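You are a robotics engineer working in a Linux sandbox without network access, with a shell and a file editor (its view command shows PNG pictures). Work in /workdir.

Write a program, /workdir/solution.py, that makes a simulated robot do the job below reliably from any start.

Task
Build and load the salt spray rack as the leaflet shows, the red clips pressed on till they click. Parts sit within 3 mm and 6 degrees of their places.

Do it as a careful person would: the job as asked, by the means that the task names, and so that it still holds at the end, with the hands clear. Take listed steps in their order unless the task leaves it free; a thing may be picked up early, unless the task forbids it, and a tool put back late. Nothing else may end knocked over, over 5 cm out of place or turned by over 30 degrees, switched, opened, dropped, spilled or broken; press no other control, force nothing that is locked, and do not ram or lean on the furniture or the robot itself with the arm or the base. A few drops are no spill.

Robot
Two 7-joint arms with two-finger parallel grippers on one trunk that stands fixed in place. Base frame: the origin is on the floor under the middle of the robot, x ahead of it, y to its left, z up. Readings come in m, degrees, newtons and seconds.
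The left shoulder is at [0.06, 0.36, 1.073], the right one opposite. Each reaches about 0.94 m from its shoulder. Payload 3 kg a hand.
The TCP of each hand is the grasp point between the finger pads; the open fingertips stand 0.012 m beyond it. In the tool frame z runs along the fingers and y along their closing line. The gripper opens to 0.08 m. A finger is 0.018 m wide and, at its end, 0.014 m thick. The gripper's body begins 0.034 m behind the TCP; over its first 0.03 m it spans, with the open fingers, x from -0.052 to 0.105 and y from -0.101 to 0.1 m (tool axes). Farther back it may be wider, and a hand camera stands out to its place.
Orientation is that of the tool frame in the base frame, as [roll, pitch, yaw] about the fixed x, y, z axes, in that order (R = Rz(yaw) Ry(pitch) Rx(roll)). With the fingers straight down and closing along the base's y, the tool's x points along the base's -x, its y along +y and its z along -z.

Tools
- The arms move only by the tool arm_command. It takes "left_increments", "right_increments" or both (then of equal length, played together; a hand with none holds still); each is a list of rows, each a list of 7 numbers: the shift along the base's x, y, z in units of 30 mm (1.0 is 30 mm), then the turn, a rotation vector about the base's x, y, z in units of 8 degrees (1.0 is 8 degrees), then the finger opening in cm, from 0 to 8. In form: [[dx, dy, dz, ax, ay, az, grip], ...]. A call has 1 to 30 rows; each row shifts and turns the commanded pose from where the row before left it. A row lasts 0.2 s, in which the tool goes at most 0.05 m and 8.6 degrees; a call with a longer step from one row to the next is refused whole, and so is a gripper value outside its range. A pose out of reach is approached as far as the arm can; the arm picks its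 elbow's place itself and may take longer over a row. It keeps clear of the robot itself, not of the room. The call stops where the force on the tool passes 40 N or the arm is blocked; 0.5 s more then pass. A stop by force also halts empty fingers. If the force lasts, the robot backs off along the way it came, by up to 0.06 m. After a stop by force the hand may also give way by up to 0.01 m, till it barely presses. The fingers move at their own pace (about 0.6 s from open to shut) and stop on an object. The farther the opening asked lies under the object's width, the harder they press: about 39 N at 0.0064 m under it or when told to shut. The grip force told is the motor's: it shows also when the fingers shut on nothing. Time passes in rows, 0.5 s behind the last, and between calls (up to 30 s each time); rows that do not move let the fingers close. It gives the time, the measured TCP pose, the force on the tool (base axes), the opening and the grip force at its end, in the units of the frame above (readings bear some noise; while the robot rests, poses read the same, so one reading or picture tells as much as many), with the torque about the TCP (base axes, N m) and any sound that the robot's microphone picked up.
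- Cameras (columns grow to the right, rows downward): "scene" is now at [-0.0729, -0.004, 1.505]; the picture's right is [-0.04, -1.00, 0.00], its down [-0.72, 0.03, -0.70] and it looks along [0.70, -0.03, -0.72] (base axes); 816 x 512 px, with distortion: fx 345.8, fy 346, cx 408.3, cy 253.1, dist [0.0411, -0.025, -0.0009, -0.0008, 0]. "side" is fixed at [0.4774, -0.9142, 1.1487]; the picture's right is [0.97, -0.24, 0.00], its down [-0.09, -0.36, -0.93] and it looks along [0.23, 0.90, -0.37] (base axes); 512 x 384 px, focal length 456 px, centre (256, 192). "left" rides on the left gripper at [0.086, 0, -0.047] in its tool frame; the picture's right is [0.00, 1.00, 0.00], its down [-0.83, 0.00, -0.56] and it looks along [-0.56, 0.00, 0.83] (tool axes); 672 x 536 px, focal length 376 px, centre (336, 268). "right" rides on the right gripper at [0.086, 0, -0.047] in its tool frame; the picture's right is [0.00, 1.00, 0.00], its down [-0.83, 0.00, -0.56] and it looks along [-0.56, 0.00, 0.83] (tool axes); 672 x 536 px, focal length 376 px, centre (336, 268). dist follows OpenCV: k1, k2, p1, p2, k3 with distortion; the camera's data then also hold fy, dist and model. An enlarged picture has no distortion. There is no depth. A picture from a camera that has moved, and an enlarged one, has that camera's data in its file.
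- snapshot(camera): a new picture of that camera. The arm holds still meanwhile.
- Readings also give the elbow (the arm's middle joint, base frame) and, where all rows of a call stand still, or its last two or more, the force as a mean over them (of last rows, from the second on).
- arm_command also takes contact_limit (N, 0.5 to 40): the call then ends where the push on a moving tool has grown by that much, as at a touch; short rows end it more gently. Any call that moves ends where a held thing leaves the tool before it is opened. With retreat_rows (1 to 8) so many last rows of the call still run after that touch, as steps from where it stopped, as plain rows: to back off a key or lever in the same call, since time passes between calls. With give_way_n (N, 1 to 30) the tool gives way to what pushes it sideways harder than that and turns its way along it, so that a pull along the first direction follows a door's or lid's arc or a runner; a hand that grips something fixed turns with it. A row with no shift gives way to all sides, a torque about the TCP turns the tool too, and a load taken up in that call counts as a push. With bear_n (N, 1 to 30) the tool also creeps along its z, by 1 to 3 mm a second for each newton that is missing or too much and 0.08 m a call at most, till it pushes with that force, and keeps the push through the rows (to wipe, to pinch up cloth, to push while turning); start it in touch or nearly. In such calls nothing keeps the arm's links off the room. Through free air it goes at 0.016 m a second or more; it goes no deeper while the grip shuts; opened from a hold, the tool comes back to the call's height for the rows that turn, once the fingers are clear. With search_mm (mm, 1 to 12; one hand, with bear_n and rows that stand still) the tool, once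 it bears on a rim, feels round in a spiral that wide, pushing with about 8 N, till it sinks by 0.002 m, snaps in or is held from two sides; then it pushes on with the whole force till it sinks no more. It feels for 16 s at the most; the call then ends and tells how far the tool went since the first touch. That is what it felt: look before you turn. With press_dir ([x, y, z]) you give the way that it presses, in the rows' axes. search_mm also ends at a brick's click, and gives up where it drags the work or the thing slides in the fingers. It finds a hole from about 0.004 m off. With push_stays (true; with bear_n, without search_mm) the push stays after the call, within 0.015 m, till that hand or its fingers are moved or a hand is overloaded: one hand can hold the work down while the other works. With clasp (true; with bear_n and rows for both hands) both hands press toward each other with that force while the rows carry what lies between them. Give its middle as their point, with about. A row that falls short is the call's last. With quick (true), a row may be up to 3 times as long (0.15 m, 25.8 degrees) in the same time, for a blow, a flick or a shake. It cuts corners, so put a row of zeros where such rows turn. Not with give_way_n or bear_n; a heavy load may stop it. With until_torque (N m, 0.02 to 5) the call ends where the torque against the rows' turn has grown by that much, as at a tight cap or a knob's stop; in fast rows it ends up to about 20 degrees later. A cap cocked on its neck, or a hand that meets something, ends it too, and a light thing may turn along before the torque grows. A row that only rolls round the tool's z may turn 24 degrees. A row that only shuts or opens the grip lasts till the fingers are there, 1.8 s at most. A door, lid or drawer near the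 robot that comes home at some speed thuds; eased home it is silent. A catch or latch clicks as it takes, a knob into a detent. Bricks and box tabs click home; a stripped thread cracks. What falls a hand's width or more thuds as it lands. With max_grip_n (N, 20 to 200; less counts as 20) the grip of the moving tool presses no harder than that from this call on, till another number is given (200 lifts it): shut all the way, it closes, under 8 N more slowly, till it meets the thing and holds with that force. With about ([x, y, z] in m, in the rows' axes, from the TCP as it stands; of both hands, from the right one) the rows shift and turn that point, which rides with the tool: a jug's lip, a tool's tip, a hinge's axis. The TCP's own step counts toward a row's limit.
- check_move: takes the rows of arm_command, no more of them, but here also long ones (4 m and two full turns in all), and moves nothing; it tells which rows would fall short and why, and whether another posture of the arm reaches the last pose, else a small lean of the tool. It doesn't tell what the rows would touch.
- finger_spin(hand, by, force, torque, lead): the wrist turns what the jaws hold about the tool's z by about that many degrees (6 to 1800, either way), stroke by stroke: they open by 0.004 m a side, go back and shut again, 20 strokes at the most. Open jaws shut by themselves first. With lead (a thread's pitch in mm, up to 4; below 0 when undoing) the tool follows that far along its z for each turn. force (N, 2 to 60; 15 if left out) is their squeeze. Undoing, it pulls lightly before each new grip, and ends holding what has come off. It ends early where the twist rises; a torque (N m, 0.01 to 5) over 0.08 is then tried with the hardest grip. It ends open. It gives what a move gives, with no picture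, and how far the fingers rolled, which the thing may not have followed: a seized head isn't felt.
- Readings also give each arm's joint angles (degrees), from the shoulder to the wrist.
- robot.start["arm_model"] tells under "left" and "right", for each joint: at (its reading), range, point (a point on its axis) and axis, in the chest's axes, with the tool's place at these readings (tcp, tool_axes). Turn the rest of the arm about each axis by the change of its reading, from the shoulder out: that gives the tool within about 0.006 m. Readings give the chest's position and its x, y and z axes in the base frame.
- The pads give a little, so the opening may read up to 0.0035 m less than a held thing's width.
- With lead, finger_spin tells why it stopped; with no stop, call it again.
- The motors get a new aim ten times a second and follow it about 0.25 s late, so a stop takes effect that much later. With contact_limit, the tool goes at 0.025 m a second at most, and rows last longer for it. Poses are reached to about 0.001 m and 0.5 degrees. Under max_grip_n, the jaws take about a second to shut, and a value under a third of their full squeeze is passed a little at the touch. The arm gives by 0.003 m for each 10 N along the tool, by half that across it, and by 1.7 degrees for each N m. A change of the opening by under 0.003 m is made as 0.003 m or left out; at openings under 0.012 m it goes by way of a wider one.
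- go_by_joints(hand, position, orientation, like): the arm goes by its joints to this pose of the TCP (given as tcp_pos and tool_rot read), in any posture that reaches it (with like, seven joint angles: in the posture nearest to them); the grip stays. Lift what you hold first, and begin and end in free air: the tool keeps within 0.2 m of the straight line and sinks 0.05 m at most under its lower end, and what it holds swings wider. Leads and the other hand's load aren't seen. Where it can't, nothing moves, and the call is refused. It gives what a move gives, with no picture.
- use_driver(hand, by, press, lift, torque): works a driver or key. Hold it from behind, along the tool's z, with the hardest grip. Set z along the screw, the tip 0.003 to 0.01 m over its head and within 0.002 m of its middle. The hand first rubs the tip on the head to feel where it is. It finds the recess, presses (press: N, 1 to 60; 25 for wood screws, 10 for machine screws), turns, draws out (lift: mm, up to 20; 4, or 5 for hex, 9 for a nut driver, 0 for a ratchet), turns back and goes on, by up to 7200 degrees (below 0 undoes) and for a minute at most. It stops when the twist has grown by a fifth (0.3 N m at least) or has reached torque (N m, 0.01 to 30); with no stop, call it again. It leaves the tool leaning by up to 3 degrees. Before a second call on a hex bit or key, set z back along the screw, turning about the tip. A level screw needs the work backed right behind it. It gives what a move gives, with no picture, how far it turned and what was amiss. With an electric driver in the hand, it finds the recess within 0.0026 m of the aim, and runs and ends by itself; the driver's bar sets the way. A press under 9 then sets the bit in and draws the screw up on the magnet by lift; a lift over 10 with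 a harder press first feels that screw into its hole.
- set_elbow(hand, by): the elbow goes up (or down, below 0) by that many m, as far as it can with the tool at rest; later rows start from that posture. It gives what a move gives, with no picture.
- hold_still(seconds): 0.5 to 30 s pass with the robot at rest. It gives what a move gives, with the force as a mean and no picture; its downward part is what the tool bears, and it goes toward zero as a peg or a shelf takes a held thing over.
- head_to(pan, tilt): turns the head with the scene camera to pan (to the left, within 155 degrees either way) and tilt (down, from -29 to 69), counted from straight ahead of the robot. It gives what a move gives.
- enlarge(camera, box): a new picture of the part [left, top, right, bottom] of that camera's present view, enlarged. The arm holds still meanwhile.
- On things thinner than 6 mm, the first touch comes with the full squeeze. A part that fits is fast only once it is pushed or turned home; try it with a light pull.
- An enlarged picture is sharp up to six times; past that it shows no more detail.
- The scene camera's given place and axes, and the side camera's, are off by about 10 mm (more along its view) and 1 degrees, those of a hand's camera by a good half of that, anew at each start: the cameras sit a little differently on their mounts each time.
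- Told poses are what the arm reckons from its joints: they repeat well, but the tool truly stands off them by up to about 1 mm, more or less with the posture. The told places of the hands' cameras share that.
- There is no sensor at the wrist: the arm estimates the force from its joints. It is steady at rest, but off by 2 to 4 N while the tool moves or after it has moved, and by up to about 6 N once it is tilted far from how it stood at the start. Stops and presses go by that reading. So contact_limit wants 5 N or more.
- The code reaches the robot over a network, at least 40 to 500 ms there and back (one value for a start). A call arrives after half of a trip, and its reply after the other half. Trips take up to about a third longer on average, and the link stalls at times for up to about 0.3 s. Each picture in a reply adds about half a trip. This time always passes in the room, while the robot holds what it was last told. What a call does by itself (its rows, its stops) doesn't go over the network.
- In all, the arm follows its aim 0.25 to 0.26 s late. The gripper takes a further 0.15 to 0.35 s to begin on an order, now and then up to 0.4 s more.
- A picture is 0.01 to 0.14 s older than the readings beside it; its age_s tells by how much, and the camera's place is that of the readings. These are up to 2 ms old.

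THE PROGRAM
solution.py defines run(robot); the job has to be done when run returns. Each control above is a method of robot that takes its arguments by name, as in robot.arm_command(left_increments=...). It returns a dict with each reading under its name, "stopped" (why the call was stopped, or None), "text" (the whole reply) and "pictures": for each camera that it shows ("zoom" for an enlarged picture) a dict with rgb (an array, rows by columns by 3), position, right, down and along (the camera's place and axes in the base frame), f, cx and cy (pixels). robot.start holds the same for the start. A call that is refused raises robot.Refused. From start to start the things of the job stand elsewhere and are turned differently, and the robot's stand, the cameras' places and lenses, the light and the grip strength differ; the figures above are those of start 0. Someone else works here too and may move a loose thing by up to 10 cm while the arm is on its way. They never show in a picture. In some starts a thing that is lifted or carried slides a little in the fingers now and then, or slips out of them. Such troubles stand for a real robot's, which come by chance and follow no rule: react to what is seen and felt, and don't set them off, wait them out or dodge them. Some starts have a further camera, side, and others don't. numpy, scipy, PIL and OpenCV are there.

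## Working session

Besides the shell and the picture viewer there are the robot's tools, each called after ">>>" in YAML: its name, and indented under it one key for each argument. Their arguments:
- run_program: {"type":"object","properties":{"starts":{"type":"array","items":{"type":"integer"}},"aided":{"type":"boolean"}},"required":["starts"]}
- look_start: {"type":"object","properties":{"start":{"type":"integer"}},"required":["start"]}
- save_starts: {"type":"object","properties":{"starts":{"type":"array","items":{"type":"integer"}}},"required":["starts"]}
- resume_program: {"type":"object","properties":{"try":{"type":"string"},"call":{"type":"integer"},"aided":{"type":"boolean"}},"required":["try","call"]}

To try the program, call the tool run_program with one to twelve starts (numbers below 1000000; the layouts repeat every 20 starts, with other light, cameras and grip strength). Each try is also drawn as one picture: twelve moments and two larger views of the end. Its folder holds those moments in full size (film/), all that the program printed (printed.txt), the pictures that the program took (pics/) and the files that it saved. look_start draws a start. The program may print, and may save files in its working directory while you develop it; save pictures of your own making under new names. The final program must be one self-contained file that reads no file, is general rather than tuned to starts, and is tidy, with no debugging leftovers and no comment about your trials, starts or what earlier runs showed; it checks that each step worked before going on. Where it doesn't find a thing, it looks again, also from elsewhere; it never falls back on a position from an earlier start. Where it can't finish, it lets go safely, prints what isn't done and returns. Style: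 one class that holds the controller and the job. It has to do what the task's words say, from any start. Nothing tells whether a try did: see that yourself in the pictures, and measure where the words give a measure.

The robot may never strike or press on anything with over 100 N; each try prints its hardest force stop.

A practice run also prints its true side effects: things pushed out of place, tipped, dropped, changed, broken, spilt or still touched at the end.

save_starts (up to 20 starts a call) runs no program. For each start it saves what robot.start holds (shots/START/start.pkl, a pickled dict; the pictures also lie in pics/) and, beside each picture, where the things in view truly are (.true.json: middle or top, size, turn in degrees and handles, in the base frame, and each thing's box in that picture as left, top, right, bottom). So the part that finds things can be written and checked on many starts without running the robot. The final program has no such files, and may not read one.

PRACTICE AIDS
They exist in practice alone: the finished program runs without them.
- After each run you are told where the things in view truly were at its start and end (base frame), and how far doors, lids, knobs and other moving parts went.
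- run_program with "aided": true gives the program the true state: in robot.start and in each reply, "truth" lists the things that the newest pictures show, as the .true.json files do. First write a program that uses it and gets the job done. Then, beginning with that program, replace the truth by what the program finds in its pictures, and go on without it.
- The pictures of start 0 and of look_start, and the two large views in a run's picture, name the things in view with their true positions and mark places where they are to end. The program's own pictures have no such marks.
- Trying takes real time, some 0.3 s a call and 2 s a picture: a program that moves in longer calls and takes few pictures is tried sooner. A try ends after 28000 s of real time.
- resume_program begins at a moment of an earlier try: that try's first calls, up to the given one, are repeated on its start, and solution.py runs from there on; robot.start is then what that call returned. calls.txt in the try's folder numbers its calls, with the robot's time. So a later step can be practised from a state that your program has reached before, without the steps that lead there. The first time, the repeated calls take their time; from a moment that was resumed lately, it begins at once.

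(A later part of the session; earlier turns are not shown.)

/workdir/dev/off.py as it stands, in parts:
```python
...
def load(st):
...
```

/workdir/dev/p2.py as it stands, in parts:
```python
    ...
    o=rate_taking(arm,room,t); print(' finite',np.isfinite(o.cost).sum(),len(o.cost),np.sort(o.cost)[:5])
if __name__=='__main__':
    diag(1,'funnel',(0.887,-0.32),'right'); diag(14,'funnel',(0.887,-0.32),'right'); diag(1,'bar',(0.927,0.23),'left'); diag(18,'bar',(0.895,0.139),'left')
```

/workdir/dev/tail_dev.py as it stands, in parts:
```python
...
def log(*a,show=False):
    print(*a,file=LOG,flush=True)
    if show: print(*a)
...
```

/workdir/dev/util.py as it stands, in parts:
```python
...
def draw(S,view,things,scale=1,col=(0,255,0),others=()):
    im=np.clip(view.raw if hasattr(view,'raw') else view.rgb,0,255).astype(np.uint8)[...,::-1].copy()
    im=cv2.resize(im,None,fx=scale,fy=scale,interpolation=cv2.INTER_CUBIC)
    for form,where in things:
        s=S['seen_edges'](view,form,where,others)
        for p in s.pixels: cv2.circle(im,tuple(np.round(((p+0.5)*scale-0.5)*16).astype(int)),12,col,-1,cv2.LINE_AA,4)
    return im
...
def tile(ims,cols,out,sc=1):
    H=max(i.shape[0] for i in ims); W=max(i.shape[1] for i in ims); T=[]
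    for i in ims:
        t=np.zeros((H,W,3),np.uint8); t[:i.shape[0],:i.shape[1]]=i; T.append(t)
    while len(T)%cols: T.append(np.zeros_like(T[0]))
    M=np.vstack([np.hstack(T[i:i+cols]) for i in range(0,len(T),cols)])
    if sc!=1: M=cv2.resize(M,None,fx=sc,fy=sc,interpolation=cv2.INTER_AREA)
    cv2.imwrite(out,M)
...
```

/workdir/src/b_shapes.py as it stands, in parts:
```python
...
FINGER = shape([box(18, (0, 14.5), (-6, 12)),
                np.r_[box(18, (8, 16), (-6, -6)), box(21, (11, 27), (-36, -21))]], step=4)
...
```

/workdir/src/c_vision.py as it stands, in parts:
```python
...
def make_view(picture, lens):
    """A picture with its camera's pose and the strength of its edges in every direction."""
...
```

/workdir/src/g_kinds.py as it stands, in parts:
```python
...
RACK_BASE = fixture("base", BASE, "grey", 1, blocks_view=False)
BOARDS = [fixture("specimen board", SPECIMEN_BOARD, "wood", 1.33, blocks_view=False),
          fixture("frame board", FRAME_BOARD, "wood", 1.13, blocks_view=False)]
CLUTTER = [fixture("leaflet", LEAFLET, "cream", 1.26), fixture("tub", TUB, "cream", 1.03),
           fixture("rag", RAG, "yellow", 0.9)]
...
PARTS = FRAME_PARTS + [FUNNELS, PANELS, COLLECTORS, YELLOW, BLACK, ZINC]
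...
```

```bash
cd /workdir && sed -n '/survey done/,$p' runs/010_start0/log.txt | cut -c1-230; ls runs/010_start0 | head -80 | tr '\n' ' '; tail -3 runs/010_start0/calls.txt
```

```text
survey done, missing []
CHECKPOINT 35
TAKE right cheek cost 1.5 lean 20 give [0 0] lift 0.0 open 16 at [0.63  0.243 0.808]
  #36 119s arm_c r n=29  pos [0.6273, 0.2439, 0.8513] F [0.1, -0.6, 1.3] op 0.0163 gf 0.0 j [32, 72, 38, 48, -60, 64, -103] |  
  #37 look r off [ 1.   0.7 -0. ] [ 0.  -0.   0.1]
   confirm cheek share 0.90 moved [ 0.1  0.8 -0.3] [ 0.1 -0.   0.3]
  #38 123s arm_c r n=12 {'contact_limit': 7} pos [0.6294, 0.2427, 0.8083] F [0.4, 1.1, 0.0] op 0.0163 gf 0.1 j [34, 76, 37, 45, -60, 61, -104] |  
  #39 124s arm_c r n=1 {'max_grip_n': 200} pos [0.6293, 0.2427, 0.8083] F [0.5, 0.9, 0.1] op 0.008 gf 39.3 j [34, 76, 37, 45, -60, 61, -104] |  
  #40 127s arm_c r n=10  pos [0.6295, 0.2428, 0.8584] F [0.4, 0.6, -2.1] op 0.008 gf 38.8 j [32, 71, 38, 48, -58, 64, -104] |  
  #41 look r off [0.4 0.9 0.1] [0. 0. 0.]
   held cheek share 0.87 moved [ 0.5 -0.  -0.4] [-0.1 -0.7 -0. ]
PUT  seat cost 0.3 lean 20 give [0 0] lift 0.0 open 16 at [ 0.767 -0.135  0.815]
  #42 133s arm_c r n=21  pos [0.7677, -0.1351, 0.8422] F [0.2, 1.5, 0.2] op 0.008 gf 38.6 j [-15, 54, 41, 90, -62, 39, -125] |  
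  #43 look r off [0.6 1.  0.2] [-0.  0.  0.]
   held cheek share 0.86 moved [ 0.3 -0.1  0.7] [-0.1  0.4  0.2]
   base base share 0.90 moved [-0.2  0.8 -0.3] [-0.   0.  -0.1]
  #44 136s arm_c r n=5  pos [0.7663, -0.1352, 0.8349] F [-0.2, 1.0, 0.8] op 0.008 gf 39.7 j [-15, 54, 40, 91, -63, 38, -124] |  
  #45 138s arm_c r n=10 {'contact_limit': 10} pos [0.7662, -0.1351, 0.8142] F [-0.3, 0.1, 4.7] op 0.008 gf 38.9 j [-14, 56, 38, 90, -65, 36, -123] |  
   inserted short 0.5 miss [ 0.   0.1 -0.5] [0.1 0.  0.1]
  #46 140s arm_c r n=1  pos [0.7659, -0.1351, 0.8133] F [-0.8, 0.7, 1.9] op 0.016 gf 0.1 j [-14, 56, 38, 90, -65, 36, -123] |  
  #47 142s arm_c r n=5  pos [0.7657, -0.1351, 0.8582] F [1.1, 0.5, 0.6] op 0.016 gf 0.1 j [-16, 52, 41, 92, -61, 38, -126] |  
  #48 look r off [0.7 1.1 0. ] [0.1 0.  0. ]
   base base share 0.89 moved [ 0.1  0.1 -0. ] [-0. -0.  0.]
   sits cheek share 0.87 moved [-0.3  0.2  0.4] [0.1 0.1 0.3]
CHECKPOINT 48
TAKE left cheek cost 0.0 lean 0 give [0 0] lift 0.0 open 16 at [0.638 0.307 0.806]
  #49 149s arm_c r n=30  pos [0.4705, -0.4047, 1.0476] F [1.8, 0.6, 0.4] op 0.016 gf 0.1 j [-50, -32, 42, 147, 25, 57, -1] |  
  #50 152s arm_c r n=8  pos [0.419, -0.4509, 1.0726] F [2.4, 1.2, 1.1] op 0.016 gf 0.1 j [-58, -41, 40, 148, 27, 69, 23] |  
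  #51 156s arm_c l n=20  pos [0.6392, 0.3075, 0.8503] F [-1.2, 1.1, 0.0] op 0.016 gf 0.1 j [0, 25, 5, 121, -4, 35, 2] |  
  #52 look l off [-0.5 -0.2  0.3] [-0. -0. -0.]
   confirm cheek share 0.94 moved [ 1.  -0.2  0.3] [ 0.1 -0.5  0.2]
  #53 160s arm_c l n=12 {'contact_limit': 7} pos [0.6396, 0.3075, 0.8063] F [-1.4, -0.4, 1.3] op 0.016 gf 0.0 j [1, 30, 4, 120, -5, 29, 3] |  
  #54 162s arm_c l n=1 {'max_grip_n': 200} pos [0.6396, 0.3076, 0.8064] F [-2.5, 0.4, 0.8] op 0.008 gf 39.2 j [0, 30, 5, 120, -4, 29, 2] |  
  #55 164s arm_c l n=10  pos [0.6391, 0.3072, 0.8556] F [-2.3, 0.6, -1.6] op 0.008 gf 39.6 j [0, 24, 5, 121, -4, 34, 2] |  
  #56 look l off [-0.2  0.1  0.5] [-0.  -0.1 -0. ]
   held cheek share 0.95 moved [ 0.2  0.  -0.6] [ 0.1  1.2 -0.2]
PUT  seat cost 0.0 lean 1 give [0 0] lift 0.0 open 16 at [0.768 0.036 0.813]
  #57 170s arm_c l n=18  pos [0.7677, 0.036, 0.8402] F [-1.4, 1.0, -0.7] op 0.008 gf 39.0 j [22, 59, 5, 61, -6, 60, 27] |  
  #58 look l off [-0.3  0.2  0.3] [ 0.1 -0.   0. ]
   held cheek share 0.95 moved [-0.4 -0.2  0.4] [-0.2  0.   0.1]
   base base share 0.81 moved [-0.2 -1.4  1. ] [-0.1 -0.1  0.2]
  #59 172s arm_c l n=5  pos [0.7683, 0.0352, 0.8339] F [-2.3, 0.6, -1.1] op 0.008 gf 38.6 j [22, 60, 5, 61, -6, 58, 28] |  
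  #60 175s arm_c l n=10 {'contact_limit': 10} pos [0.7685, 0.0345, 0.8132] F [0.2, 1.7, 0.7] op 0.008 gf 38.6 j [22, 62, 5, 60, -6, 57, 28] |  
   inserted short 0.3 miss [-0.5  0.2 -0.3] [-0.2  0.1 -0.1]
  #61 176s arm_c l n=1  pos [0.7684, 0.0343, 0.8133] F [-1.2, 0.0, 0.8] op 0.016 gf 0.0 j [22, 62, 5, 60, -6, 57, 28] |  
  #62 178s arm_c l n=5  pos [0.768, 0.0344, 0.8569] F [-0.7, 1.7, 0.6] op 0.016 gf 0.0 j [22, 57, 5, 61, -6, 60, 28] |  
  #63 look l off [-0.6  0.1  0.4] [ 0. -0. -0.]
   base base share 0.81 moved [-0.3  0.2  0.3] [-0.1 -0.  -0.1]
   sits cheek share 0.93 moved [-0.2 -0.1  0.5] [0.3 0.2 0.2]
CHECKPOINT 63
TAKE left bar cost 2.4 lean 20 give [0 0] lift 0.0 open 34 at [0.798 0.23  0.775]
  #64 189s arm_c l n=21  pos [0.7983, 0.2295, 0.8042] F [-2.0, 0.9, -0.5] op 0.0339 gf 0.1 j [-18, 61, 34, 76, -12, 47, -89] |  
  #65 look l off [-0.2 -0.2  0.3] [-0.1 -0.   0. ]
   confirm bar share 0.94 moved [ 0.2 -0.   0.7] [0.1 2.4 0.1]
  #66 192s arm_c l n=8 {'contact_limit': 7} pos [0.7999, 0.2301, 0.7745] F [-1.0, 0.5, 1.8] op 0.0339 gf 0.1 j [-16, 66, 33, 71, -12, 49, -90] |  
  #67 193s arm_c l n=1 {'max_grip_n': 200} pos [0.7999, 0.2302, 0.7746] F [-0.8, 0.4, 1.8] op 0.0253 gf 39.2 j [-16, 66, 33, 71, -12, 49, -90] |  
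  #68 196s arm_c l n=10  pos [0.7995, 0.2304, 0.8246] F [-1.7, -0.4, 0.0] op 0.0253 gf 39.1 j [-18, 60, 34, 74, -11, 52, -88] |  
  #69 look l off [-0.4  0.1  0.1] [-0. -0.  0.]
   held bar share 0.89 moved [-0.3 -0.3  0.1] [-0.1  0.5 -0.4]
PUT  seat cost 1.2 lean 21 give [4 0] lift 0.0 open 38 at [ 0.793 -0.024  0.833]
  #70 200s arm_c l n=14  pos [0.7936, -0.0233, 0.8552] F [-0.6, -1.0, -1.2] op 0.0253 gf 38.8 j [9, 67, 30, 56, -13, 50, -64] |  
  #71 look l off [-0.6  0.2  0.3] [-0.  -0.1  0. ]
   held bar share 0.91 moved [-0.1 -0.3 -0. ] [ 0.   0.3 -0. ]
   base base share 0.81 moved [0.3 0.2 0.1] [-0.   0.   0.1]
   host cheek share 0.77 moved [ 0.6 -0.1  0. ] [-0.1  0.   0. ]
   host cheek share 0.87 moved [-0.2 -0.3 -0.2] [-0.1 -0.1 -0.1]
  #72 203s arm_c l n=5  pos [0.7944, -0.0232, 0.8496] F [-1.3, -0.6, 0.0] op 0.0253 gf 38.7 j [9, 68, 30, 55, -13, 49, -64] |  
  #73 205s arm_c l n=8 {'contact_limit': 10} pos [0.7942, -0.0231, 0.8335] F [-2.0, 0.8, 1.9] op 0.0253 gf 38.7 j [9, 69, 30, 54, -13, 48, -65] |  
   inserted short 0.4 miss [ 0.2 -0.3 -0.4] [ 0.1 -0.   0.2]
  #74 207s arm_c l n=1  pos [0.7943, -0.0232, 0.8324] F [-0.9, 1.2, 0.8] op 0.0384 gf 0.0 j [9, 70, 30, 54, -13, 48, -65] |  
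  #75 208s arm_c l n=4  pos [0.7941, -0.0234, 0.8638] F [-0.8, 0.0, 0.3] op 0.0384 gf 0.1 j [8, 66, 30, 56, -13, 50, -64] |  
  #76 look l off [-0.4  0.1  0.6] [-0.  -0.   0.1]
   base base share 0.75 moved [ 0.1 -0.   0.2] [-0.   0.   0.1]
   sits bar share 0.96 moved [ 0.4 -0.1  0.1] [ 0.  -0.3 -0.2]
CHECKPOINT 76
TAKE left bar cost 0.2 lean 11 give [0 0] lift 0.0 open 34 at [0.738 0.211 0.773]
  #77 216s arm_c l n=15  pos [0.7383, 0.2111, 0.8031] F [-0.9, 2.5, 0.5] op 0.0342 gf 0.1 j [-14, 49, 28, 95, -19, 37, -77] |  
  #78 look l off [-0.7 -0.2  0.3] [-0.  0. -0.]
   confirm bar share 0.94 moved [-0.2 -0.   0.7] [-0.1  1.7  0.1]
  #79 219s arm_c l n=8 {'contact_limit': 7} pos [0.7391, 0.2123, 0.7738] F [-0.3, 0.3, -0.2] op 0.0342 gf 0.0 j [-13, 53, 27, 93, -19, 37, -78] |  
  #80 220s arm_c l n=1 {'max_grip_n': 200} pos [0.7392, 0.2123, 0.7739] F [-0.2, -0.5, 0.4] op 0.0253 gf 39.5 j [-13, 53, 27, 92, -19, 38, -78] |  
  #81 223s arm_c l n=10  pos [0.7382, 0.2118, 0.8239] F [-1.0, 2.1, -0.1] op 0.0253 gf 39.3 j [-15, 48, 30, 94, -17, 41, -78] |  
  #82 look l off [-0.5  0.   0. ] [-0.  -0.1  0.1]
   held bar share 0.92 moved [ 0.  -0.5  0.1] [ 0.1  0.8 -0.3]
PUT  seat cost 0.1 lean 10 give [0 0] lift 0.0 open 34 at [ 0.742 -0.048  0.833]
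  #83 227s arm_c l n=14  pos [0.743, -0.0478, 0.8549] F [-0.8, -1.0, -0.1] op 0.0253 gf 38.7 j [14, 61, 26, 62, -18, 55, -54] |  
  #84 look l off [-0.6 -0.3  0.4] [-0.1 -0.   0. ]
   held bar share 0.92 moved [-0.  0.  0.] [0.1 0.4 0.1]
   base base share 0.78 moved [-0.  -0.2 -0. ] [-0.  -0.  -0.1]
   host cheek share 0.00 moved [0. 0. 0.] [0. 0. 0.]
   host cheek share 0.67 moved [0.5 0.2 0.1] [-0.1  0.1 -0.1]
  #85 230s arm_c l n=5  pos [0.7421, -0.048, 0.8483] F [-2.8, 1.1, 0.2] op 0.0253 gf 39.5 j [14, 62, 26, 61, -17, 55, -54] |  
  #86 232s arm_c l n=8 {'contact_limit': 10} pos [0.7427, -0.0476, 0.8334] F [-2.5, 0.6, 0.3] op 0.0253 gf 38.8 j [14, 63, 26, 61, -18, 54, -54] |  
   inserted short 0.8 miss [ 0.1 -0.4 -0.8] [ 0.   0.  -0.1]
  #87 234s arm_c l n=1  pos [0.7427, -0.0475, 0.8335] F [-2.5, 0.6, 1.0] op 0.0346 gf 0.1 j [14, 63, 26, 61, -18, 54, -54] |  
  #88 236s arm_c l n=4  pos [0.743, -0.0479, 0.863] F [-1.1, 1.2, 1.4] op 0.0346 gf 0.1 j [14, 60, 26, 62, -17, 56, -54] |  
  #89 look l off [-0.4 -0.1  0.3] [-0. -0.  0.]
   base base share 0.77 moved [-0.1 -0.1 -0.4] [-0. -0.  0.]
   sits bar share 0.92 moved [0.5 1.  0.5] [ 0.1 -0.2 -0. ]
CHECKPOINT 89
STUCK stop
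seated 4 of 15, calls 89, sim 236 s, real 277 s
calls.txt ck35.pkl ck48.pkl ck63.pkl ck76.pkl ck89.pkl film film.png log.txt pics printed.txt solution.py v10.pkl v10.png v12.pkl v12.png v14.pkl v14.png v16.pkl v16.png v18.pkl v18.png v21.pkl v21.png v23.pkl v23.png v25.pkl v25.png v27.pkl v27.png v29.pkl v29.png v31.pkl v31.png v33.pkl v33.png v35.pkl v35.png v37.fits v37.pkl v37.png v4.pkl v4.png v41.fits v41.pkl v41.png v43.fits v43.pkl v43.png v48.fits v48.pkl v48.png v52.fits v52.pkl v52.png v56.fits v56.pkl v56.png v58.fits v58.pkl v58.png v6.pkl v6.png v63.fits v63.pkl v63.png v65.fits v65.pkl v65.png v69.fits v69.pkl v69.png v71.fits v71.pkl v71.png v76.fits v76.pkl v76.png v78.fits v78.pkl 87 234.1 s arm_command
88 235.8 s arm_command
89 236.1 s enlarge
```

View /workdir/runs/010_start0/film.png

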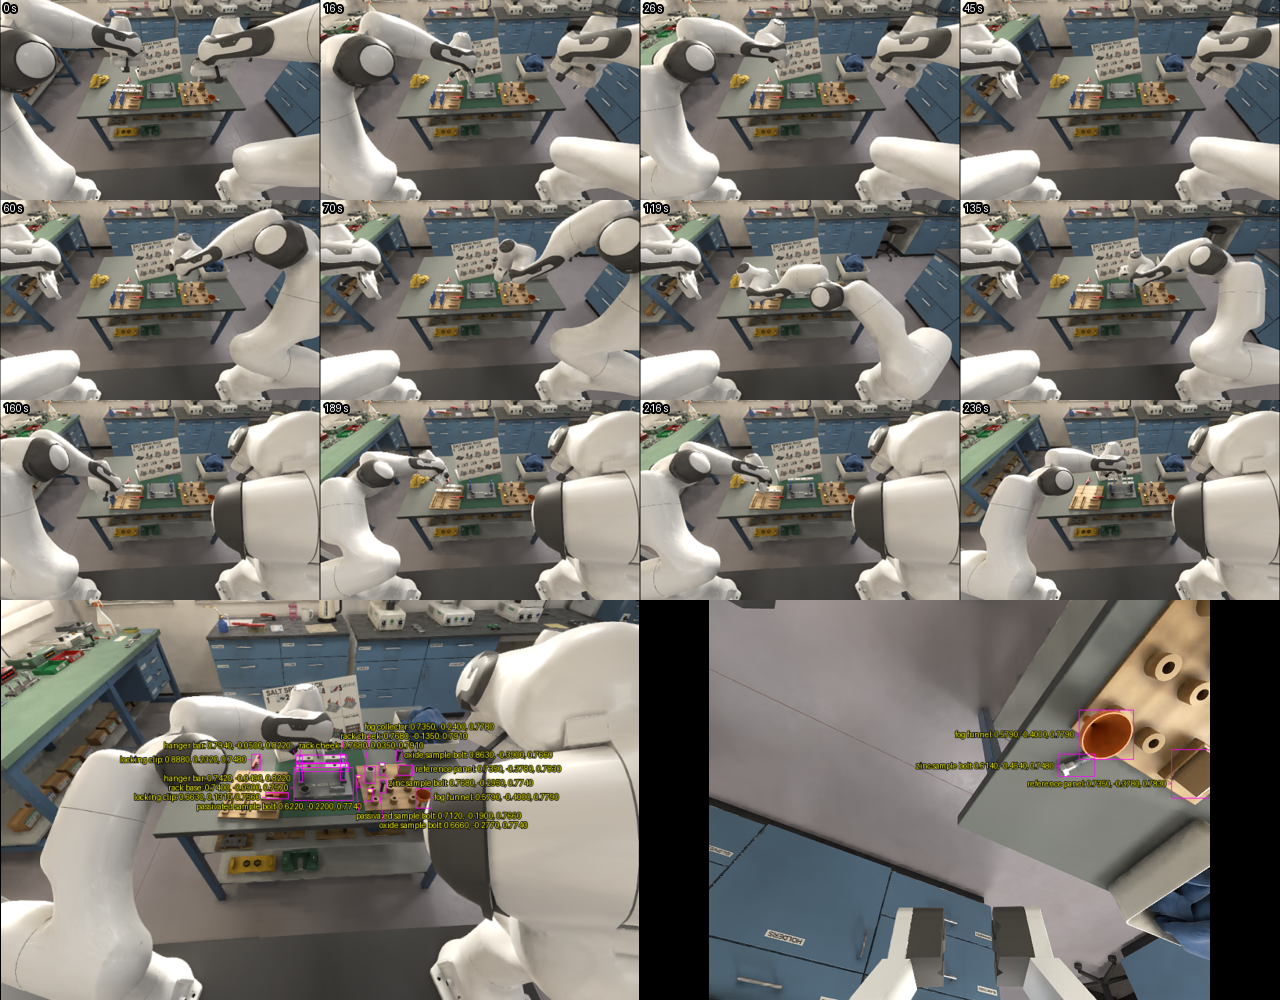

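```bash
cd /workdir && echo '{"resume":"/workdir/runs/010_start0/ck89.pkl","force":true}' > tmp/cfg.json; cat > dev/ov.py <<'E'
"""ov.py RUN n1 n2 ... : overlays of logged views"""
from off import *
KINDS={k.name:k for k in BOARDS+CLUTTER+PARTS+[RACK_BASE]}
def getview(run,n):
    d=pickle.load(open(f'{run}/v{n}.pkl','rb')); rgb=cv2.imread(f'{run}/v{n}.png')[...,::-1].copy()
    v=make_view(dict(d['pic'],rgb=rgb),Record(**d['lenses'][d['hand']])); v.raw=rgb
    v.fingers=[Record(shape=FINGER,pose=p) for p in d['fingers']]
    things=[Record(kind=KINDS[k],shape=KINDS[k].shape,pose=p,seat=s) for k,p,s in d['things']]
    fits=[]
    if os.path.exists(f'{run}/v{n}.fits'):
        with open(f'{run}/v{n}.fits','rb') as f:
            while True:
                try: fits.append(pickle.load(f))
                except EOFError: break
    return v,d,things,fits
def rundir(r): return sorted(glob.glob(f'/workdir/runs/{r}*'))[0]
if __name__=='__main__':
    run=rundir(sys.argv[1]); ims=[]
    for n in sys.argv[2:]:
        v,d,things,fits=getview(run,int(n))
        im=draw(S,v,[(KINDS[k].shape,p) for w,k,p in fits if w!='base'] if fits else [(t.shape,t.pose) for t in things if not t.kind.fixture])
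        cv2.putText(im,n+' '+' '.join(w for w,_,_ in fits),(5,20),0,0.7,(0,255,255),2); ims.append(im)
    tile(ims,3 if len(ims)>4 else 2,'/workdir/tmp/a.png',0.75 if len(ims)>4 else 1)
E
cat > dev/lg.sh <<'E'
#!/bin/bash
# short log: lg.sh RUN
grep -v "^  #" $(ls -d /workdir/runs/$1*|head -1)/log.txt | cut -c1-150
E
chmod +x dev/lg.sh
```

```text
(no output)
```

>>> resume_program:
  try: "010_start0"
  call: 89
  aided: true

```text
start 0: the program ran to its end; ended at 619 s after 161 calls; force stops 0; side effects: sr oxide0 is still touched; picture: runs/011_start0/film.png
truly, at the start (base frame, m): rack cheek middle [0.638, 0.307, 0.785], turned -96.0 degrees; hanger bar middle [0.738, 0.211, 0.764], turned -96.0 degrees; rack cheek middle [0.631, 0.243, 0.785], turned -96.0 degrees; hanger bar middle [0.796, 0.204, 0.764], turned -96.0 degrees; zinc sample bolt middle [0.768, -0.295, 0.774], turned -30.0 degrees; zinc sample bolt middle [0.614, -0.454, 0.748], turned -28.0 degrees; passivated sample bolt middle [0.622, -0.22, 0.774], turned -70.0 degrees; passivated sample bolt middle [0.712, -0.19, 0.766], turned -168.0 degrees; oxide sample bolt middle [0.666, -0.277, 0.774], turned -150.0 degrees; oxide sample bolt middle [0.863, -0.39, 0.766], turned 131.0 degrees; fog collector middle [0.735, -0.24, 0.778], turned -90.0 degrees; fog funnel middle [0.579, -0.4, 0.779], turned 87.0 degrees; reference panel middle [0.735, -0.378, 0.783], turned -90.0 degrees; locking clip middle [0.888, 0.232, 0.748], turned 79.0 degrees; locking clip middle [0.663, 0.131, 0.756], turned -5.0 degrees; frame board middle [0.694, 0.216, 0.751], turned -96.0 degrees
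truly, at the end (base frame, m): rack cheek middle [0.768, 0.035, 0.791], turned -90.0 degrees; hanger bar middle [0.743, -0.049, 0.822], turned -90.0 degrees; rack cheek middle [0.768, -0.135, 0.791], turned -90.0 degrees; hanger bar middle [0.794, -0.05, 0.822], turned -90.0 degrees; zinc sample bolt middle [0.794, 0.0, 0.81], turned 146.0 degrees; zinc sample bolt middle [0.614, -0.454, 0.748], turned -28.0 degrees; passivated sample bolt middle [0.795, -0.05, 0.81], turned -30.0 degrees; passivated sample bolt middle [0.712, -0.19, 0.766], turned -168.0 degrees; oxide sample bolt middle [0.793, -0.098, 0.895], turned -150.0 degrees; oxide sample bolt middle [0.863, -0.39, 0.766], turned 131.0 degrees; fog collector middle [0.735, -0.24, 0.778], turned -90.0 degrees; fog funnel middle [0.579, -0.4, 0.779], turned 87.0 degrees; reference panel middle [0.735, -0.378, 0.783], turned -90.0 degrees; locking clip middle [0.768, 0.035, 0.83], turned -90.0 degrees; locking clip middle [0.769, -0.135, 0.831], turned -91.0 degrees; rack base middle [0.74, -0.05, 0.757], turned -90.0 degrees
SETBACK #195 the black bolt did not go in
SETBACK #201 the black bolt did not go in
SETBACK #207 the black bolt did not go in
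SETBACK #213 the black bolt did not go in
SETBACK #219 the black bolt did not go in
SETBACK #225 the black bolt did not go in
SETBACK #231 the black bolt did not go in
SETBACK #237 the black bolt did not go in
SETBACK #243 the black bolt did not go in
SETBACK #249 the black bolt did not go in
STUCK a black bolt does not go into its place
seated 8 of 15, calls 250, sim 619 s, real 620 s
```

```bash
cd /workdir && sed -n '1,/#207/p' runs/011_start0/log.txt | grep -v "look" | sed 's/ j \[[^]]*\]//; s/arm_c//' | cut -c1-200
```

```text
CHECKPOINT 89
TAKE right clip cost 23.2 lean 2 give [0 0] lift 0.0 open 19 at [0.668 0.104 0.762]
  #90 249s  l n=26  pos [0.4193, 0.4489, 1.072] F [-0.9, 0.5, -0.3] op 0.0346 gf 0.0 |  
  #91 256s  r n=30  pos [0.6657, 0.1031, 0.792] F [0.8, 1.5, 0.7] op 0.0189 gf 0.1 |  
   confirm clip share 0.93 moved [0.3 1.  0.4] [-0.2 -2.4 -0. ]
  #93 259s  r n=8 {'contact_limit': 7} pos [0.6681, 0.1037, 0.7622] F [0.6, 1.2, 0.8] op 0.0189 gf 0.2 |  
  #94 260s  r n=1 {'max_grip_n': 200} pos [0.6681, 0.1037, 0.7624] F [0.6, 1.2, 0.9] op 0.0102 gf 38.6 |  
  #95 263s  r n=10  pos [0.6682, 0.1042, 0.8123] F [0.0, 0.8, 0.1] op 0.0102 gf 39.5 |  
   held clip share 0.78 moved [-0.   0.2 -0.8] [-1.2  0.4  0.2]
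PUT  park cost 23.2 lean 1 give [0 0] lift 0.0 open 19 at [ 0.583 -0.073  0.754]
  #97 270s  r n=16  pos [0.5824, -0.0743, 0.7697] F [1.6, 2.0, 1.1] op 0.0102 gf 39.0 |  
   held clip share 0.78 moved [ 1.  -2.2  7.2] [8.  4.7 0.4]
  #99 273s  r n=9 {'contact_limit': 6} pos [0.5823, -0.0725, 0.7595] F [-0.9, 1.9, 1.1] op 0.0102 gf 38.3 | stopped in row 7 (right hand): the force on the tool changed by as much as was asked; the co
  #100 274s  r n=1  pos [0.582, -0.0729, 0.7591] F [0.4, 1.8, 2.2] op 0.0182 gf 0.1 |  
  #101 276s  r n=5  pos [0.582, -0.0733, 0.7959] F [0.3, 1.1, -1.8] op 0.0182 gf 0.0 |  
TAKE left clip cost 16.4 lean 27 give [0 0] lift 0.0 open 19 at [ 0.556 -0.026  0.769]
  #102 290s  r n=29  pos [0.4195, -0.4502, 1.0733] F [2.0, 2.3, -2.3] op 0.0182 gf 0.1 |  
  #103 296s  l n=26  pos [0.5552, -0.025, 0.7981] F [0.2, 0.3, 0.7] op 0.0182 gf 0.1 |  
   confirm clip share 0.50 moved [ 1.4 -3.9  1. ] [-1.3 -3.3 -0.4]
  #105 299s  l n=8 {'contact_limit': 7} pos [0.5569, -0.029, 0.7679] F [-1.4, 1.7, -0.7] op 0.0182 gf 0.1 |  
  #106 300s  l n=1 {'max_grip_n': 200} pos [0.5569, -0.029, 0.7679] F [-1.6, 1.5, -0.5] op 0.0096 gf 39.1 |  
  #107 303s  l n=10  pos [0.5574, -0.0294, 0.8179] F [-1.1, -0.5, -0.6] op 0.0096 gf 39.2 |  
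   held clip share 0.54 moved [-0.2  1.1 -7.6] [2.3 1.6 0.4]
PUT  park cost 15.0 lean 57 give [0 0] lift 0.0 open 19 at [ 0.57  -0.031  0.811]
  #109 312s  l n=24  pos [0.5702, -0.0303, 0.8267] F [1.1, -0.2, 0.3] op 0.0096 gf 38.5 |  
   held clip share 0.81 moved [0.2 2.4 6.3] [-3.3 -0.3  0.6]
  #111 315s  l n=11 {'contact_limit': 6} pos [0.5701, -0.035, 0.8046] F [-1.0, 1.9, 3.3] op 0.0096 gf 39.2 |  
  #112 317s  l n=1  pos [0.57, -0.035, 0.8046] F [0.2, 2.2, -0.4] op 0.0186 gf 0.1 |  
  #113 319s  l n=6  pos [0.5706, -0.0344, 0.8538] F [2.3, -0.4, 1.5] op 0.0186 gf 0.1 |  
TAKE left clip cost 3.9 lean 45 give [0 0] lift 0.0 open 24 at [ 0.574 -0.017  0.786]
  #114 330s  l n=26  pos [0.5741, -0.0169, 0.8559] F [0.2, 2.2, 1.0] op 0.0237 gf 0.0 |  
   confirm clip share 0.87 moved [0.4 0.2 0.4] [0.  0.1 1.2]
  #116 336s  l n=18 {'contact_limit': 7} pos [0.5755, -0.0159, 0.7857] F [0.4, 1.1, 2.0] op 0.0237 gf 0.0 |  
  #117 337s  l n=1 {'max_grip_n': 200} pos [0.5755, -0.016, 0.7859] F [0.5, 1.0, 2.1] op 0.0157 gf 39.1 |  
  #118 340s  l n=10  pos [0.5755, -0.016, 0.8363] F [-0.1, 1.6, 1.3] op 0.0157 gf 38.9 |  
   held clip share 0.82 moved [-0.3  0.   0.9] [ 0.5 -0.  -0.1]
PUT  seat cost 2.2 lean 45 give [0 0] lift 0.0 open 24 at [ 0.767 -0.135  0.84 ]
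  #120 345s  l n=17  pos [0.768, -0.1341, 0.859] F [-0.4, -0.4, -1.2] op 0.0157 gf 39.0 |  
   held clip share 0.84 moved [1.7 0.  0.3] [ 0.6 -0.5 -0.2]
   base base share 0.80 moved [ 0.2  0.9 -0.7] [ 0.1  0.  -0.1]
   host cheek share 0.92 moved [0.5 0.2 0.2] [ 0.1 -0.  -0.1]
  #122 347s  l n=5  pos [0.7668, -0.1343, 0.8524] F [-1.3, 0.3, -0.8] op 0.0157 gf 39.0 |  
  #123 349s  l n=7 {'contact_limit': 10} pos [0.7661, -0.1336, 0.8412] F [0.2, 0.8, 2.5] op 0.0157 gf 38.9 |  
   inserted short 2.1 miss [ 0.2 -0.1 -2.1] [-0.1  0.5  0.2]
  #124 353s  l n=16 {'contact_limit': 30} pos [0.7664, -0.1358, 0.8409] F [-0.1, 2.7, 22.5] op 0.0157 gf 39.1 |  
  #125 355s  l n=3  pos [0.7664, -0.1348, 0.8409] F [-1.2, 1.3, 25.0] op 0.0157 gf 38.5 |  
  #126 357s  l n=1  pos [0.7665, -0.1352, 0.8411] F [-2.1, 0.0, 2.1] op 0.0237 gf 0.0 |  
  #127 359s  l n=4  pos [0.7653, -0.131, 0.8547] F [-0.9, -0.6, 0.1] op 0.0237 gf 0.0 |  
   base base share 0.80 moved [ 0.8  0.  -0.3] [ 0.  -0.  -0.1]
   sits clip share 0.75 moved [ 0.1 -0.2  2.2] [ 0.6  0.8 -0.8]
CHECKPOINT 128
TAKE left clip cost 23.5 lean 40 give [0 0] lift 0.6 open 19 at [0.86  0.242 0.763]
  #129 369s  l n=30  pos [0.86, 0.241, 0.8041] F [-0.9, -0.7, -1.0] op 0.0186 gf 0.0 |  
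  #130 370s  l n=3  pos [0.8608, 0.2426, 0.7928] F [0.0, 0.4, 0.2] op 0.0186 gf 0.0 |  
   confirm clip share 0.93 moved [-0.7 -0.3  0.7] [-0.1 -0.4  0.1]
  #132 373s  l n=8 {'contact_limit': 7} pos [0.86, 0.2423, 0.7634] F [-0.1, 0.9, 1.4] op 0.0186 gf 0.1 |  
  #133 374s  l n=1 {'max_grip_n': 200} pos [0.86, 0.2423, 0.7633] F [-0.1, 0.8, 1.4] op 0.0099 gf 39.0 |  
  #134 377s  l n=10  pos [0.8598, 0.2423, 0.8134] F [-2.1, 1.3, -1.3] op 0.0099 gf 38.9 |  
   held clip share 0.91 moved [ 0.2  0.1 -0.1] [ 0.2  0.  -0. ]
PUT  park cost 15.9 lean 50 give [0 0] lift 0.0 open 19 at [0.621 0.067 0.811]
  #136 386s  l n=25  pos [0.6219, 0.0668, 0.8256] F [-0.9, 0.5, 0.8] op 0.0099 gf 39.1 |  
   held clip share 0.89 moved [-0.8 -0.4  0.2] [-0.4  0.4 -0.4]
  #138 389s  l n=8 {'contact_limit': 6} pos [0.6222, 0.0676, 0.8128] F [-1.4, 2.1, 1.2] op 0.0099 gf 38.3 | stopped in row 8 (left hand): the force on the tool changed by as much as was asked; the com
  #139 391s  l n=1  pos [0.6222, 0.0676, 0.8127] F [-1.4, 2.1, 1.1] op 0.0189 gf 0.1 |  
  #140 392s  l n=5  pos [0.6219, 0.0676, 0.8567] F [-0.9, 1.1, 1.2] op 0.0189 gf 0.1 |  
TAKE right clip cost 4.2 lean 50 give [0 0] lift 0.0 open 24 at [0.606 0.064 0.786]
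  #141 400s  l n=23  pos [0.4209, 0.4494, 1.0736] F [0.2, 0.2, 2.0] op 0.0189 gf 0.0 |  
  #142 407s  r n=30  pos [0.5994, 0.0447, 0.8722] F [0.6, -1.4, -0.7] op 0.023 gf 0.1 |  
  #143 409s  r n=4  pos [0.6047, 0.0638, 0.8562] F [0.8, -2.6, -0.5] op 0.023 gf 0.1 |  
   confirm clip share 0.86 moved [1.  1.4 0. ] [0.1 0.1 0.6]
  #145 414s  r n=18 {'contact_limit': 7} pos [0.6066, 0.0649, 0.7862] F [2.7, -2.3, -1.5] op 0.023 gf 0.0 |  
  #146 415s  r n=1 {'max_grip_n': 200} pos [0.6066, 0.065, 0.7863] F [2.7, -2.3, -1.6] op 0.0157 gf 39.1 |  
  #147 418s  r n=10  pos [0.6068, 0.0647, 0.8363] F [-0.5, -2.7, -1.6] op 0.0157 gf 38.9 |  
   held clip share 0.83 moved [-0.  -0.   0.7] [ 0.1 -0.3 -0.1]
PUT  seat cost 1.8 lean 40 give [0 0] lift 0.0 open 24 at [0.768 0.035 0.839]
  #149 425s  r n=26  pos [0.7675, 0.0335, 0.8583] F [1.4, 0.8, -0.6] op 0.0157 gf 39.1 |  
   held clip share 0.83 moved [ 1.1 -0.1  0.2] [ 0.2 -0.5 -0.3]
   base base share 0.87 moved [-0.1  0.5 -0.3] [ 0.  0. -0.]
   host cheek share 0.92 moved [0.3 0.1 0.3] [-0.1  0.  -0. ]
  #151 427s  r n=5  pos [0.7664, 0.0354, 0.8508] F [0.3, 0.5, -0.7] op 0.0157 gf 38.6 |  
  #152 429s  r n=7 {'contact_limit': 10} pos [0.7657, 0.0352, 0.8405] F [0.0, 0.6, 3.4] op 0.0157 gf 39.1 |  
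   inserted short 2.3 miss [ 0.7 -0.4 -2.3] [-0.   0.3 -0.2]
  #153 433s  r n=16 {'contact_limit': 30} pos [0.7652, 0.0366, 0.8395] F [-7.2, -2.4, 25.0] op 0.0157 gf 38.7 |  heard: snap
  #154 435s  r n=3  pos [0.7653, 0.0365, 0.8395] F [-9.5, -0.8, 26.4] op 0.0157 gf 38.9 |  
  #155 437s  r n=1  pos [0.7652, 0.0362, 0.8397] F [0.8, 0.5, 0.0] op 0.0237 gf 0.1 |  
  #156 439s  r n=4  pos [0.7676, 0.0328, 0.8541] F [1.4, 1.0, 0.1] op 0.0237 gf 0.0 |  
   base base share 0.89 moved [ 0.3 -0.1 -0.1] [ 0. -0.  0.]
   sits clip share 0.77 moved [0.4 0.1 1.2] [0.2 0.6 0.3]
CHECKPOINT 157
TAKE right zinc bolt cost 1.3 lean 9 give [0 0] lift 0.0 open 26 at [ 0.769 -0.294  0.805]
  #158 446s  r n=16  pos [0.7689, -0.295, 0.8344] F [0.9, -0.2, -0.9] op 0.0266 gf 0.0 |  
   confirm zinc bolt share 0.90 moved [ 0.3  0.6 -0.9] [ 1.   0.2 -1. ]
  #160 449s  r n=8 {'contact_limit': 7} pos [0.7681, -0.2949, 0.8044] F [-0.2, 0.5, 0.1] op 0.0266 gf 0.0 |  
  #161 450s  r n=1 {'max_grip_n': 200} pos [0.7682, -0.2948, 0.8046] F [0.2, 0.4, 0.5] op 0.017 gf 38.8 |  
  #162 453s  r n=10  pos [0.7677, -0.2952, 0.8541] F [1.4, -0.3, -2.7] op 0.017 gf 38.7 |  
   held zinc bolt share 0.88 moved [0.4 0.  0.1] [ 0.1 -0.1  0.2]
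PUT  seat cost 1.2 lean 10 give [0 0] lift 14.8 open 26 at [0.796 0.001 0.854]
  #164 461s  r n=30  pos [0.794, -0.0006, 0.894] F [-0.5, -0.1, -2.7] op 0.017 gf 38.7 |  
  #165 462s  r n=1  pos [0.7945, -0.0004, 0.8941] F [0.4, 0.0, -1.1] op 0.017 gf 39.1 |  
   held zinc bolt share 0.88 moved [-1.3  0.4 -1.3] [ 0.8 -0.3 -0.2]
   base base share 0.80 moved [-1.1 -0.1  0.2] [-0.   0.1 -0. ]
   host bar share 0.95 moved [0.5 0.5 0.1] [0.2 0.1 0.2]
  #167 464s  r n=4  pos [0.7957, 0.0, 0.8898] F [-0.5, -0.1, -0.7] op 0.017 gf 38.4 |  
  #168 468s  r n=15 {'contact_limit': 10} pos [0.7956, 0.0005, 0.8549] F [-0.6, -0.2, -0.6] op 0.017 gf 39.1 |  
   inserted short -0.5 miss [ 0.1 -0.1  0.5] [-0.  -0.1 -0. ]
  #169 469s  r n=1  pos [0.7965, 0.0004, 0.8548] F [-0.6, 0.6, -0.9] op 0.0262 gf 0.1 |  
  #170 471s  r n=4  pos [0.7961, 0.0006, 0.8844] F [1.4, -0.1, -0.2] op 0.0262 gf 0.0 |  
   base base share 0.77 moved [-0.2 -0.2  0.1] [-0.   0.1  0. ]
   sits zinc bolt share 0.77 moved [-0.3  0.4  0.7] [ 0.5  0.3 -4.2]
CHECKPOINT 171
TAKE right yellow bolt cost 0.3 lean 5 give [0 0] lift 0.0 open 26 at [ 0.622 -0.22   0.804]
  #172 479s  r n=26  pos [0.6218, -0.2215, 0.8339] F [2.3, 1.4, -0.6] op 0.0262 gf 0.0 |  
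   confirm yellow bolt share 0.89 moved [ 0.8  0.8 -0.4] [ 0.2 -1.   1.6]
  #174 482s  r n=8 {'contact_limit': 7} pos [0.6222, -0.2205, 0.8032] F [0.7, -0.3, 0.4] op 0.0262 gf 0.0 |  
  #175 483s  r n=1 {'max_grip_n': 200} pos [0.6222, -0.2206, 0.8032] F [0.9, -0.6, 0.7] op 0.017 gf 38.6 |  
  #176 486s  r n=10  pos [0.6218, -0.2204, 0.8533] F [1.4, -0.1, -3.7] op 0.017 gf 39.0 |  
   held yellow bolt share 0.89 moved [-0.1  0.3  0.1] [0.7 0.3 0.2]
PUT  seat cost 0.3 lean 5 give [0 0] lift 4.1 open 26 at [ 0.795 -0.049  0.842]
  #178 490s  r n=14  pos [0.7949, -0.0498, 0.8931] F [1.6, 1.0, -1.4] op 0.017 gf 39.2 |  
   held yellow bolt share 0.88 moved [ 0.7  0.8 -0.5] [ 0.  -0.3 -0.1]
   base base share 0.77 moved [0.3 0.1 0.3] [ 0.1 -0.1 -0.1]
   host bar share 0.91 moved [-0.4  0.1 -0.1] [-0.   0.1  0.4]
  #180 493s  r n=4  pos [0.7935, -0.0502, 0.8884] F [2.4, 0.4, -2.5] op 0.017 gf 39.0 |  
  #181 498s  r n=20 {'contact_limit': 10} pos [0.7942, -0.0504, 0.8422] F [1.4, 2.0, 2.4] op 0.017 gf 38.4 |  
   inserted short -0.9 miss [-0.5 -0.   0.9] [ 0.1 -0.2 -0.2]
  #182 499s  r n=1  pos [0.7942, -0.0504, 0.8425] F [1.4, 2.0, 2.7] op 0.0262 gf 0.0 |  
  #183 501s  r n=4  pos [0.7941, -0.0501, 0.8724] F [-0.3, 2.3, -1.5] op 0.0262 gf 0.0 |  
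   base base share 0.83 moved [-0.1  0.2 -0. ] [ 0. -0.  0.]
   sits yellow bolt share 0.79 moved [ 0.7  0.2 -0.5] [ 0.4 -0.1  0.7]
CHECKPOINT 184
TAKE right black bolt cost 0.2 lean 1 give [0 0] lift 0.0 open 26 at [ 0.666 -0.277  0.803]
  #185 507s  r n=21  pos [0.6646, -0.278, 0.833] F [0.7, 0.1, -0.5] op 0.0262 gf 0.1 |  
   confirm black bolt share 0.90 moved [ 0.8  0.4 -0.8] [-0.  -0.5  0.6]
  #187 510s  r n=8 {'contact_limit': 7} pos [0.6662, -0.277, 0.8018] F [0.9, 0.7, -0.4] op 0.0262 gf 0.0 |  
  #188 512s  r n=1 {'max_grip_n': 200} pos [0.6662, -0.2769, 0.8019] F [1.0, 1.0, -1.3] op 0.017 gf 39.4 |  
  #189 514s  r n=10  pos [0.6665, -0.2772, 0.8521] F [1.5, 0.7, -2.8] op 0.017 gf 38.9 |  
   held black bolt share 0.82 moved [ 0.2 -0.7 -0. ] [0.2 0.6 0. ]
PUT  seat cost 0.2 lean 1 give [0 0] lift 3.9 open 26 at [ 0.794 -0.097  0.842]
  #191 519s  r n=14  pos [0.7944, -0.0978, 0.8927] F [1.5, -0.6, -0.9] op 0.017 gf 39.1 |  
   held black bolt share 0.88 moved [ 0.6 -1.  -0.5] [-0.3 -0.   0.1]
   base base share 0.78 moved [ 0.2 -0.1 -0.1] [ 0.  -0.   0.2]
   host bar share 0.90 moved [-0.4 -0.6  0. ] [-0.   0.  -0.4]
  #193 521s  r n=4  pos [0.793, -0.098, 0.8878] F [0.8, 1.0, -0.3] op 0.017 gf 38.8 |  
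  #194 523s  r n=20 {'contact_limit': 10} pos [0.7932, -0.0983, 0.8824] F [1.6, 1.2, 0.2] op 0.017 gf 38.9 | stopped in row 6 (right hand): the force on the tool changed by as much as was asked; the c
   inserted short 40.3 miss [ -0.3   0.2 -40.3] [ 0.   0.1 -0.2]
  #195 525s  r n=4  pos [0.7923, -0.0983, 0.8929] F [2.1, 1.0, -1.3] op 0.017 gf 38.8 |  
SETBACK #195 the black bolt did not go in
  #196 527s  r n=5  pos [0.7924, -0.0985, 0.9229] F [-1.1, 0.6, -1.9] op 0.017 gf 38.8 |  
PUT  seat cost 0.2 lean 1 give [0 0] lift 3.5 open 26 at [ 0.793 -0.097  0.842]
  #197 529s  r n=7  pos [0.7924, -0.0972, 0.8932] F [0.5, 1.7, 0.8] op 0.017 gf 38.4 |  
   held black bolt share 0.89 moved [ 0.1 -0.1 -0.1] [0.2 0.1 0. ]
   base base share 0.80 moved [ 0.3  0.  -0. ] [ 0. -0.  0.]
   host bar share 0.88 moved [ 0.1 -0.1 -0. ] [-0.1  0.  -0. ]
  #199 532s  r n=5  pos [0.7926, -0.0982, 0.8873] F [-0.6, 1.4, 0.2] op 0.017 gf 39.5 |  
  #200 534s  r n=20 {'contact_limit': 10} pos [0.7925, -0.098, 0.8822] F [-0.9, 0.5, 0.0] op 0.017 gf 39.1 | stopped in row 6 (right hand): the force on the tool changed by as much as was asked; the c
   inserted short 40.5 miss [  0.2   0.2 -40.5] [ 0.  -0.1 -0.2]
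  #201 535s  r n=4  pos [0.7924, -0.0977, 0.8929] F [0.6, 0.0, -1.0] op 0.017 gf 38.7 |  
SETBACK #201 the black bolt did not go in
  #202 537s  r n=5  pos [0.7924, -0.0984, 0.9229] F [1.8, 1.0, -2.2] op 0.017 gf 38.7 |  
PUT  seat cost 0.2 lean 1 give [0 0] lift 3.5 open 26 at [ 0.794 -0.097  0.842]
  #203 539s  r n=7  pos [0.7927, -0.0979, 0.893] F [1.3, 2.1, 0.0] op 0.017 gf 39.1 |  
   held black bolt share 0.89 moved [-0. -0. -0.] [0.  0.1 0.1]
   base base share 0.78 moved [-0.1  0.1 -0.1] [ 0. -0.  0.]
   host bar share 0.89 moved [-0.   0.1 -0.1] [-0.  0. -0.]
  #205 542s  r n=4  pos [0.7928, -0.0978, 0.8877] F [0.8, 1.1, -1.9] op 0.017 gf 38.6 |  
  #206 544s  r n=20 {'contact_limit': 10} pos [0.7931, -0.0977, 0.8822] F [0.4, 0.8, 0.2] op 0.017 gf 39.1 | stopped in row 6 (right hand): the force on the tool changed by as much as was asked; the c
   inserted short 40.5 miss [ -0.5  -0.2 -40.5] [-0.  -0.1 -0.3]
  #207 545s  r n=4  pos [0.7925, -0.0973, 0.8928] F [0.2, 0.4, -1.5] op 0.017 gf 39.1 |  
```

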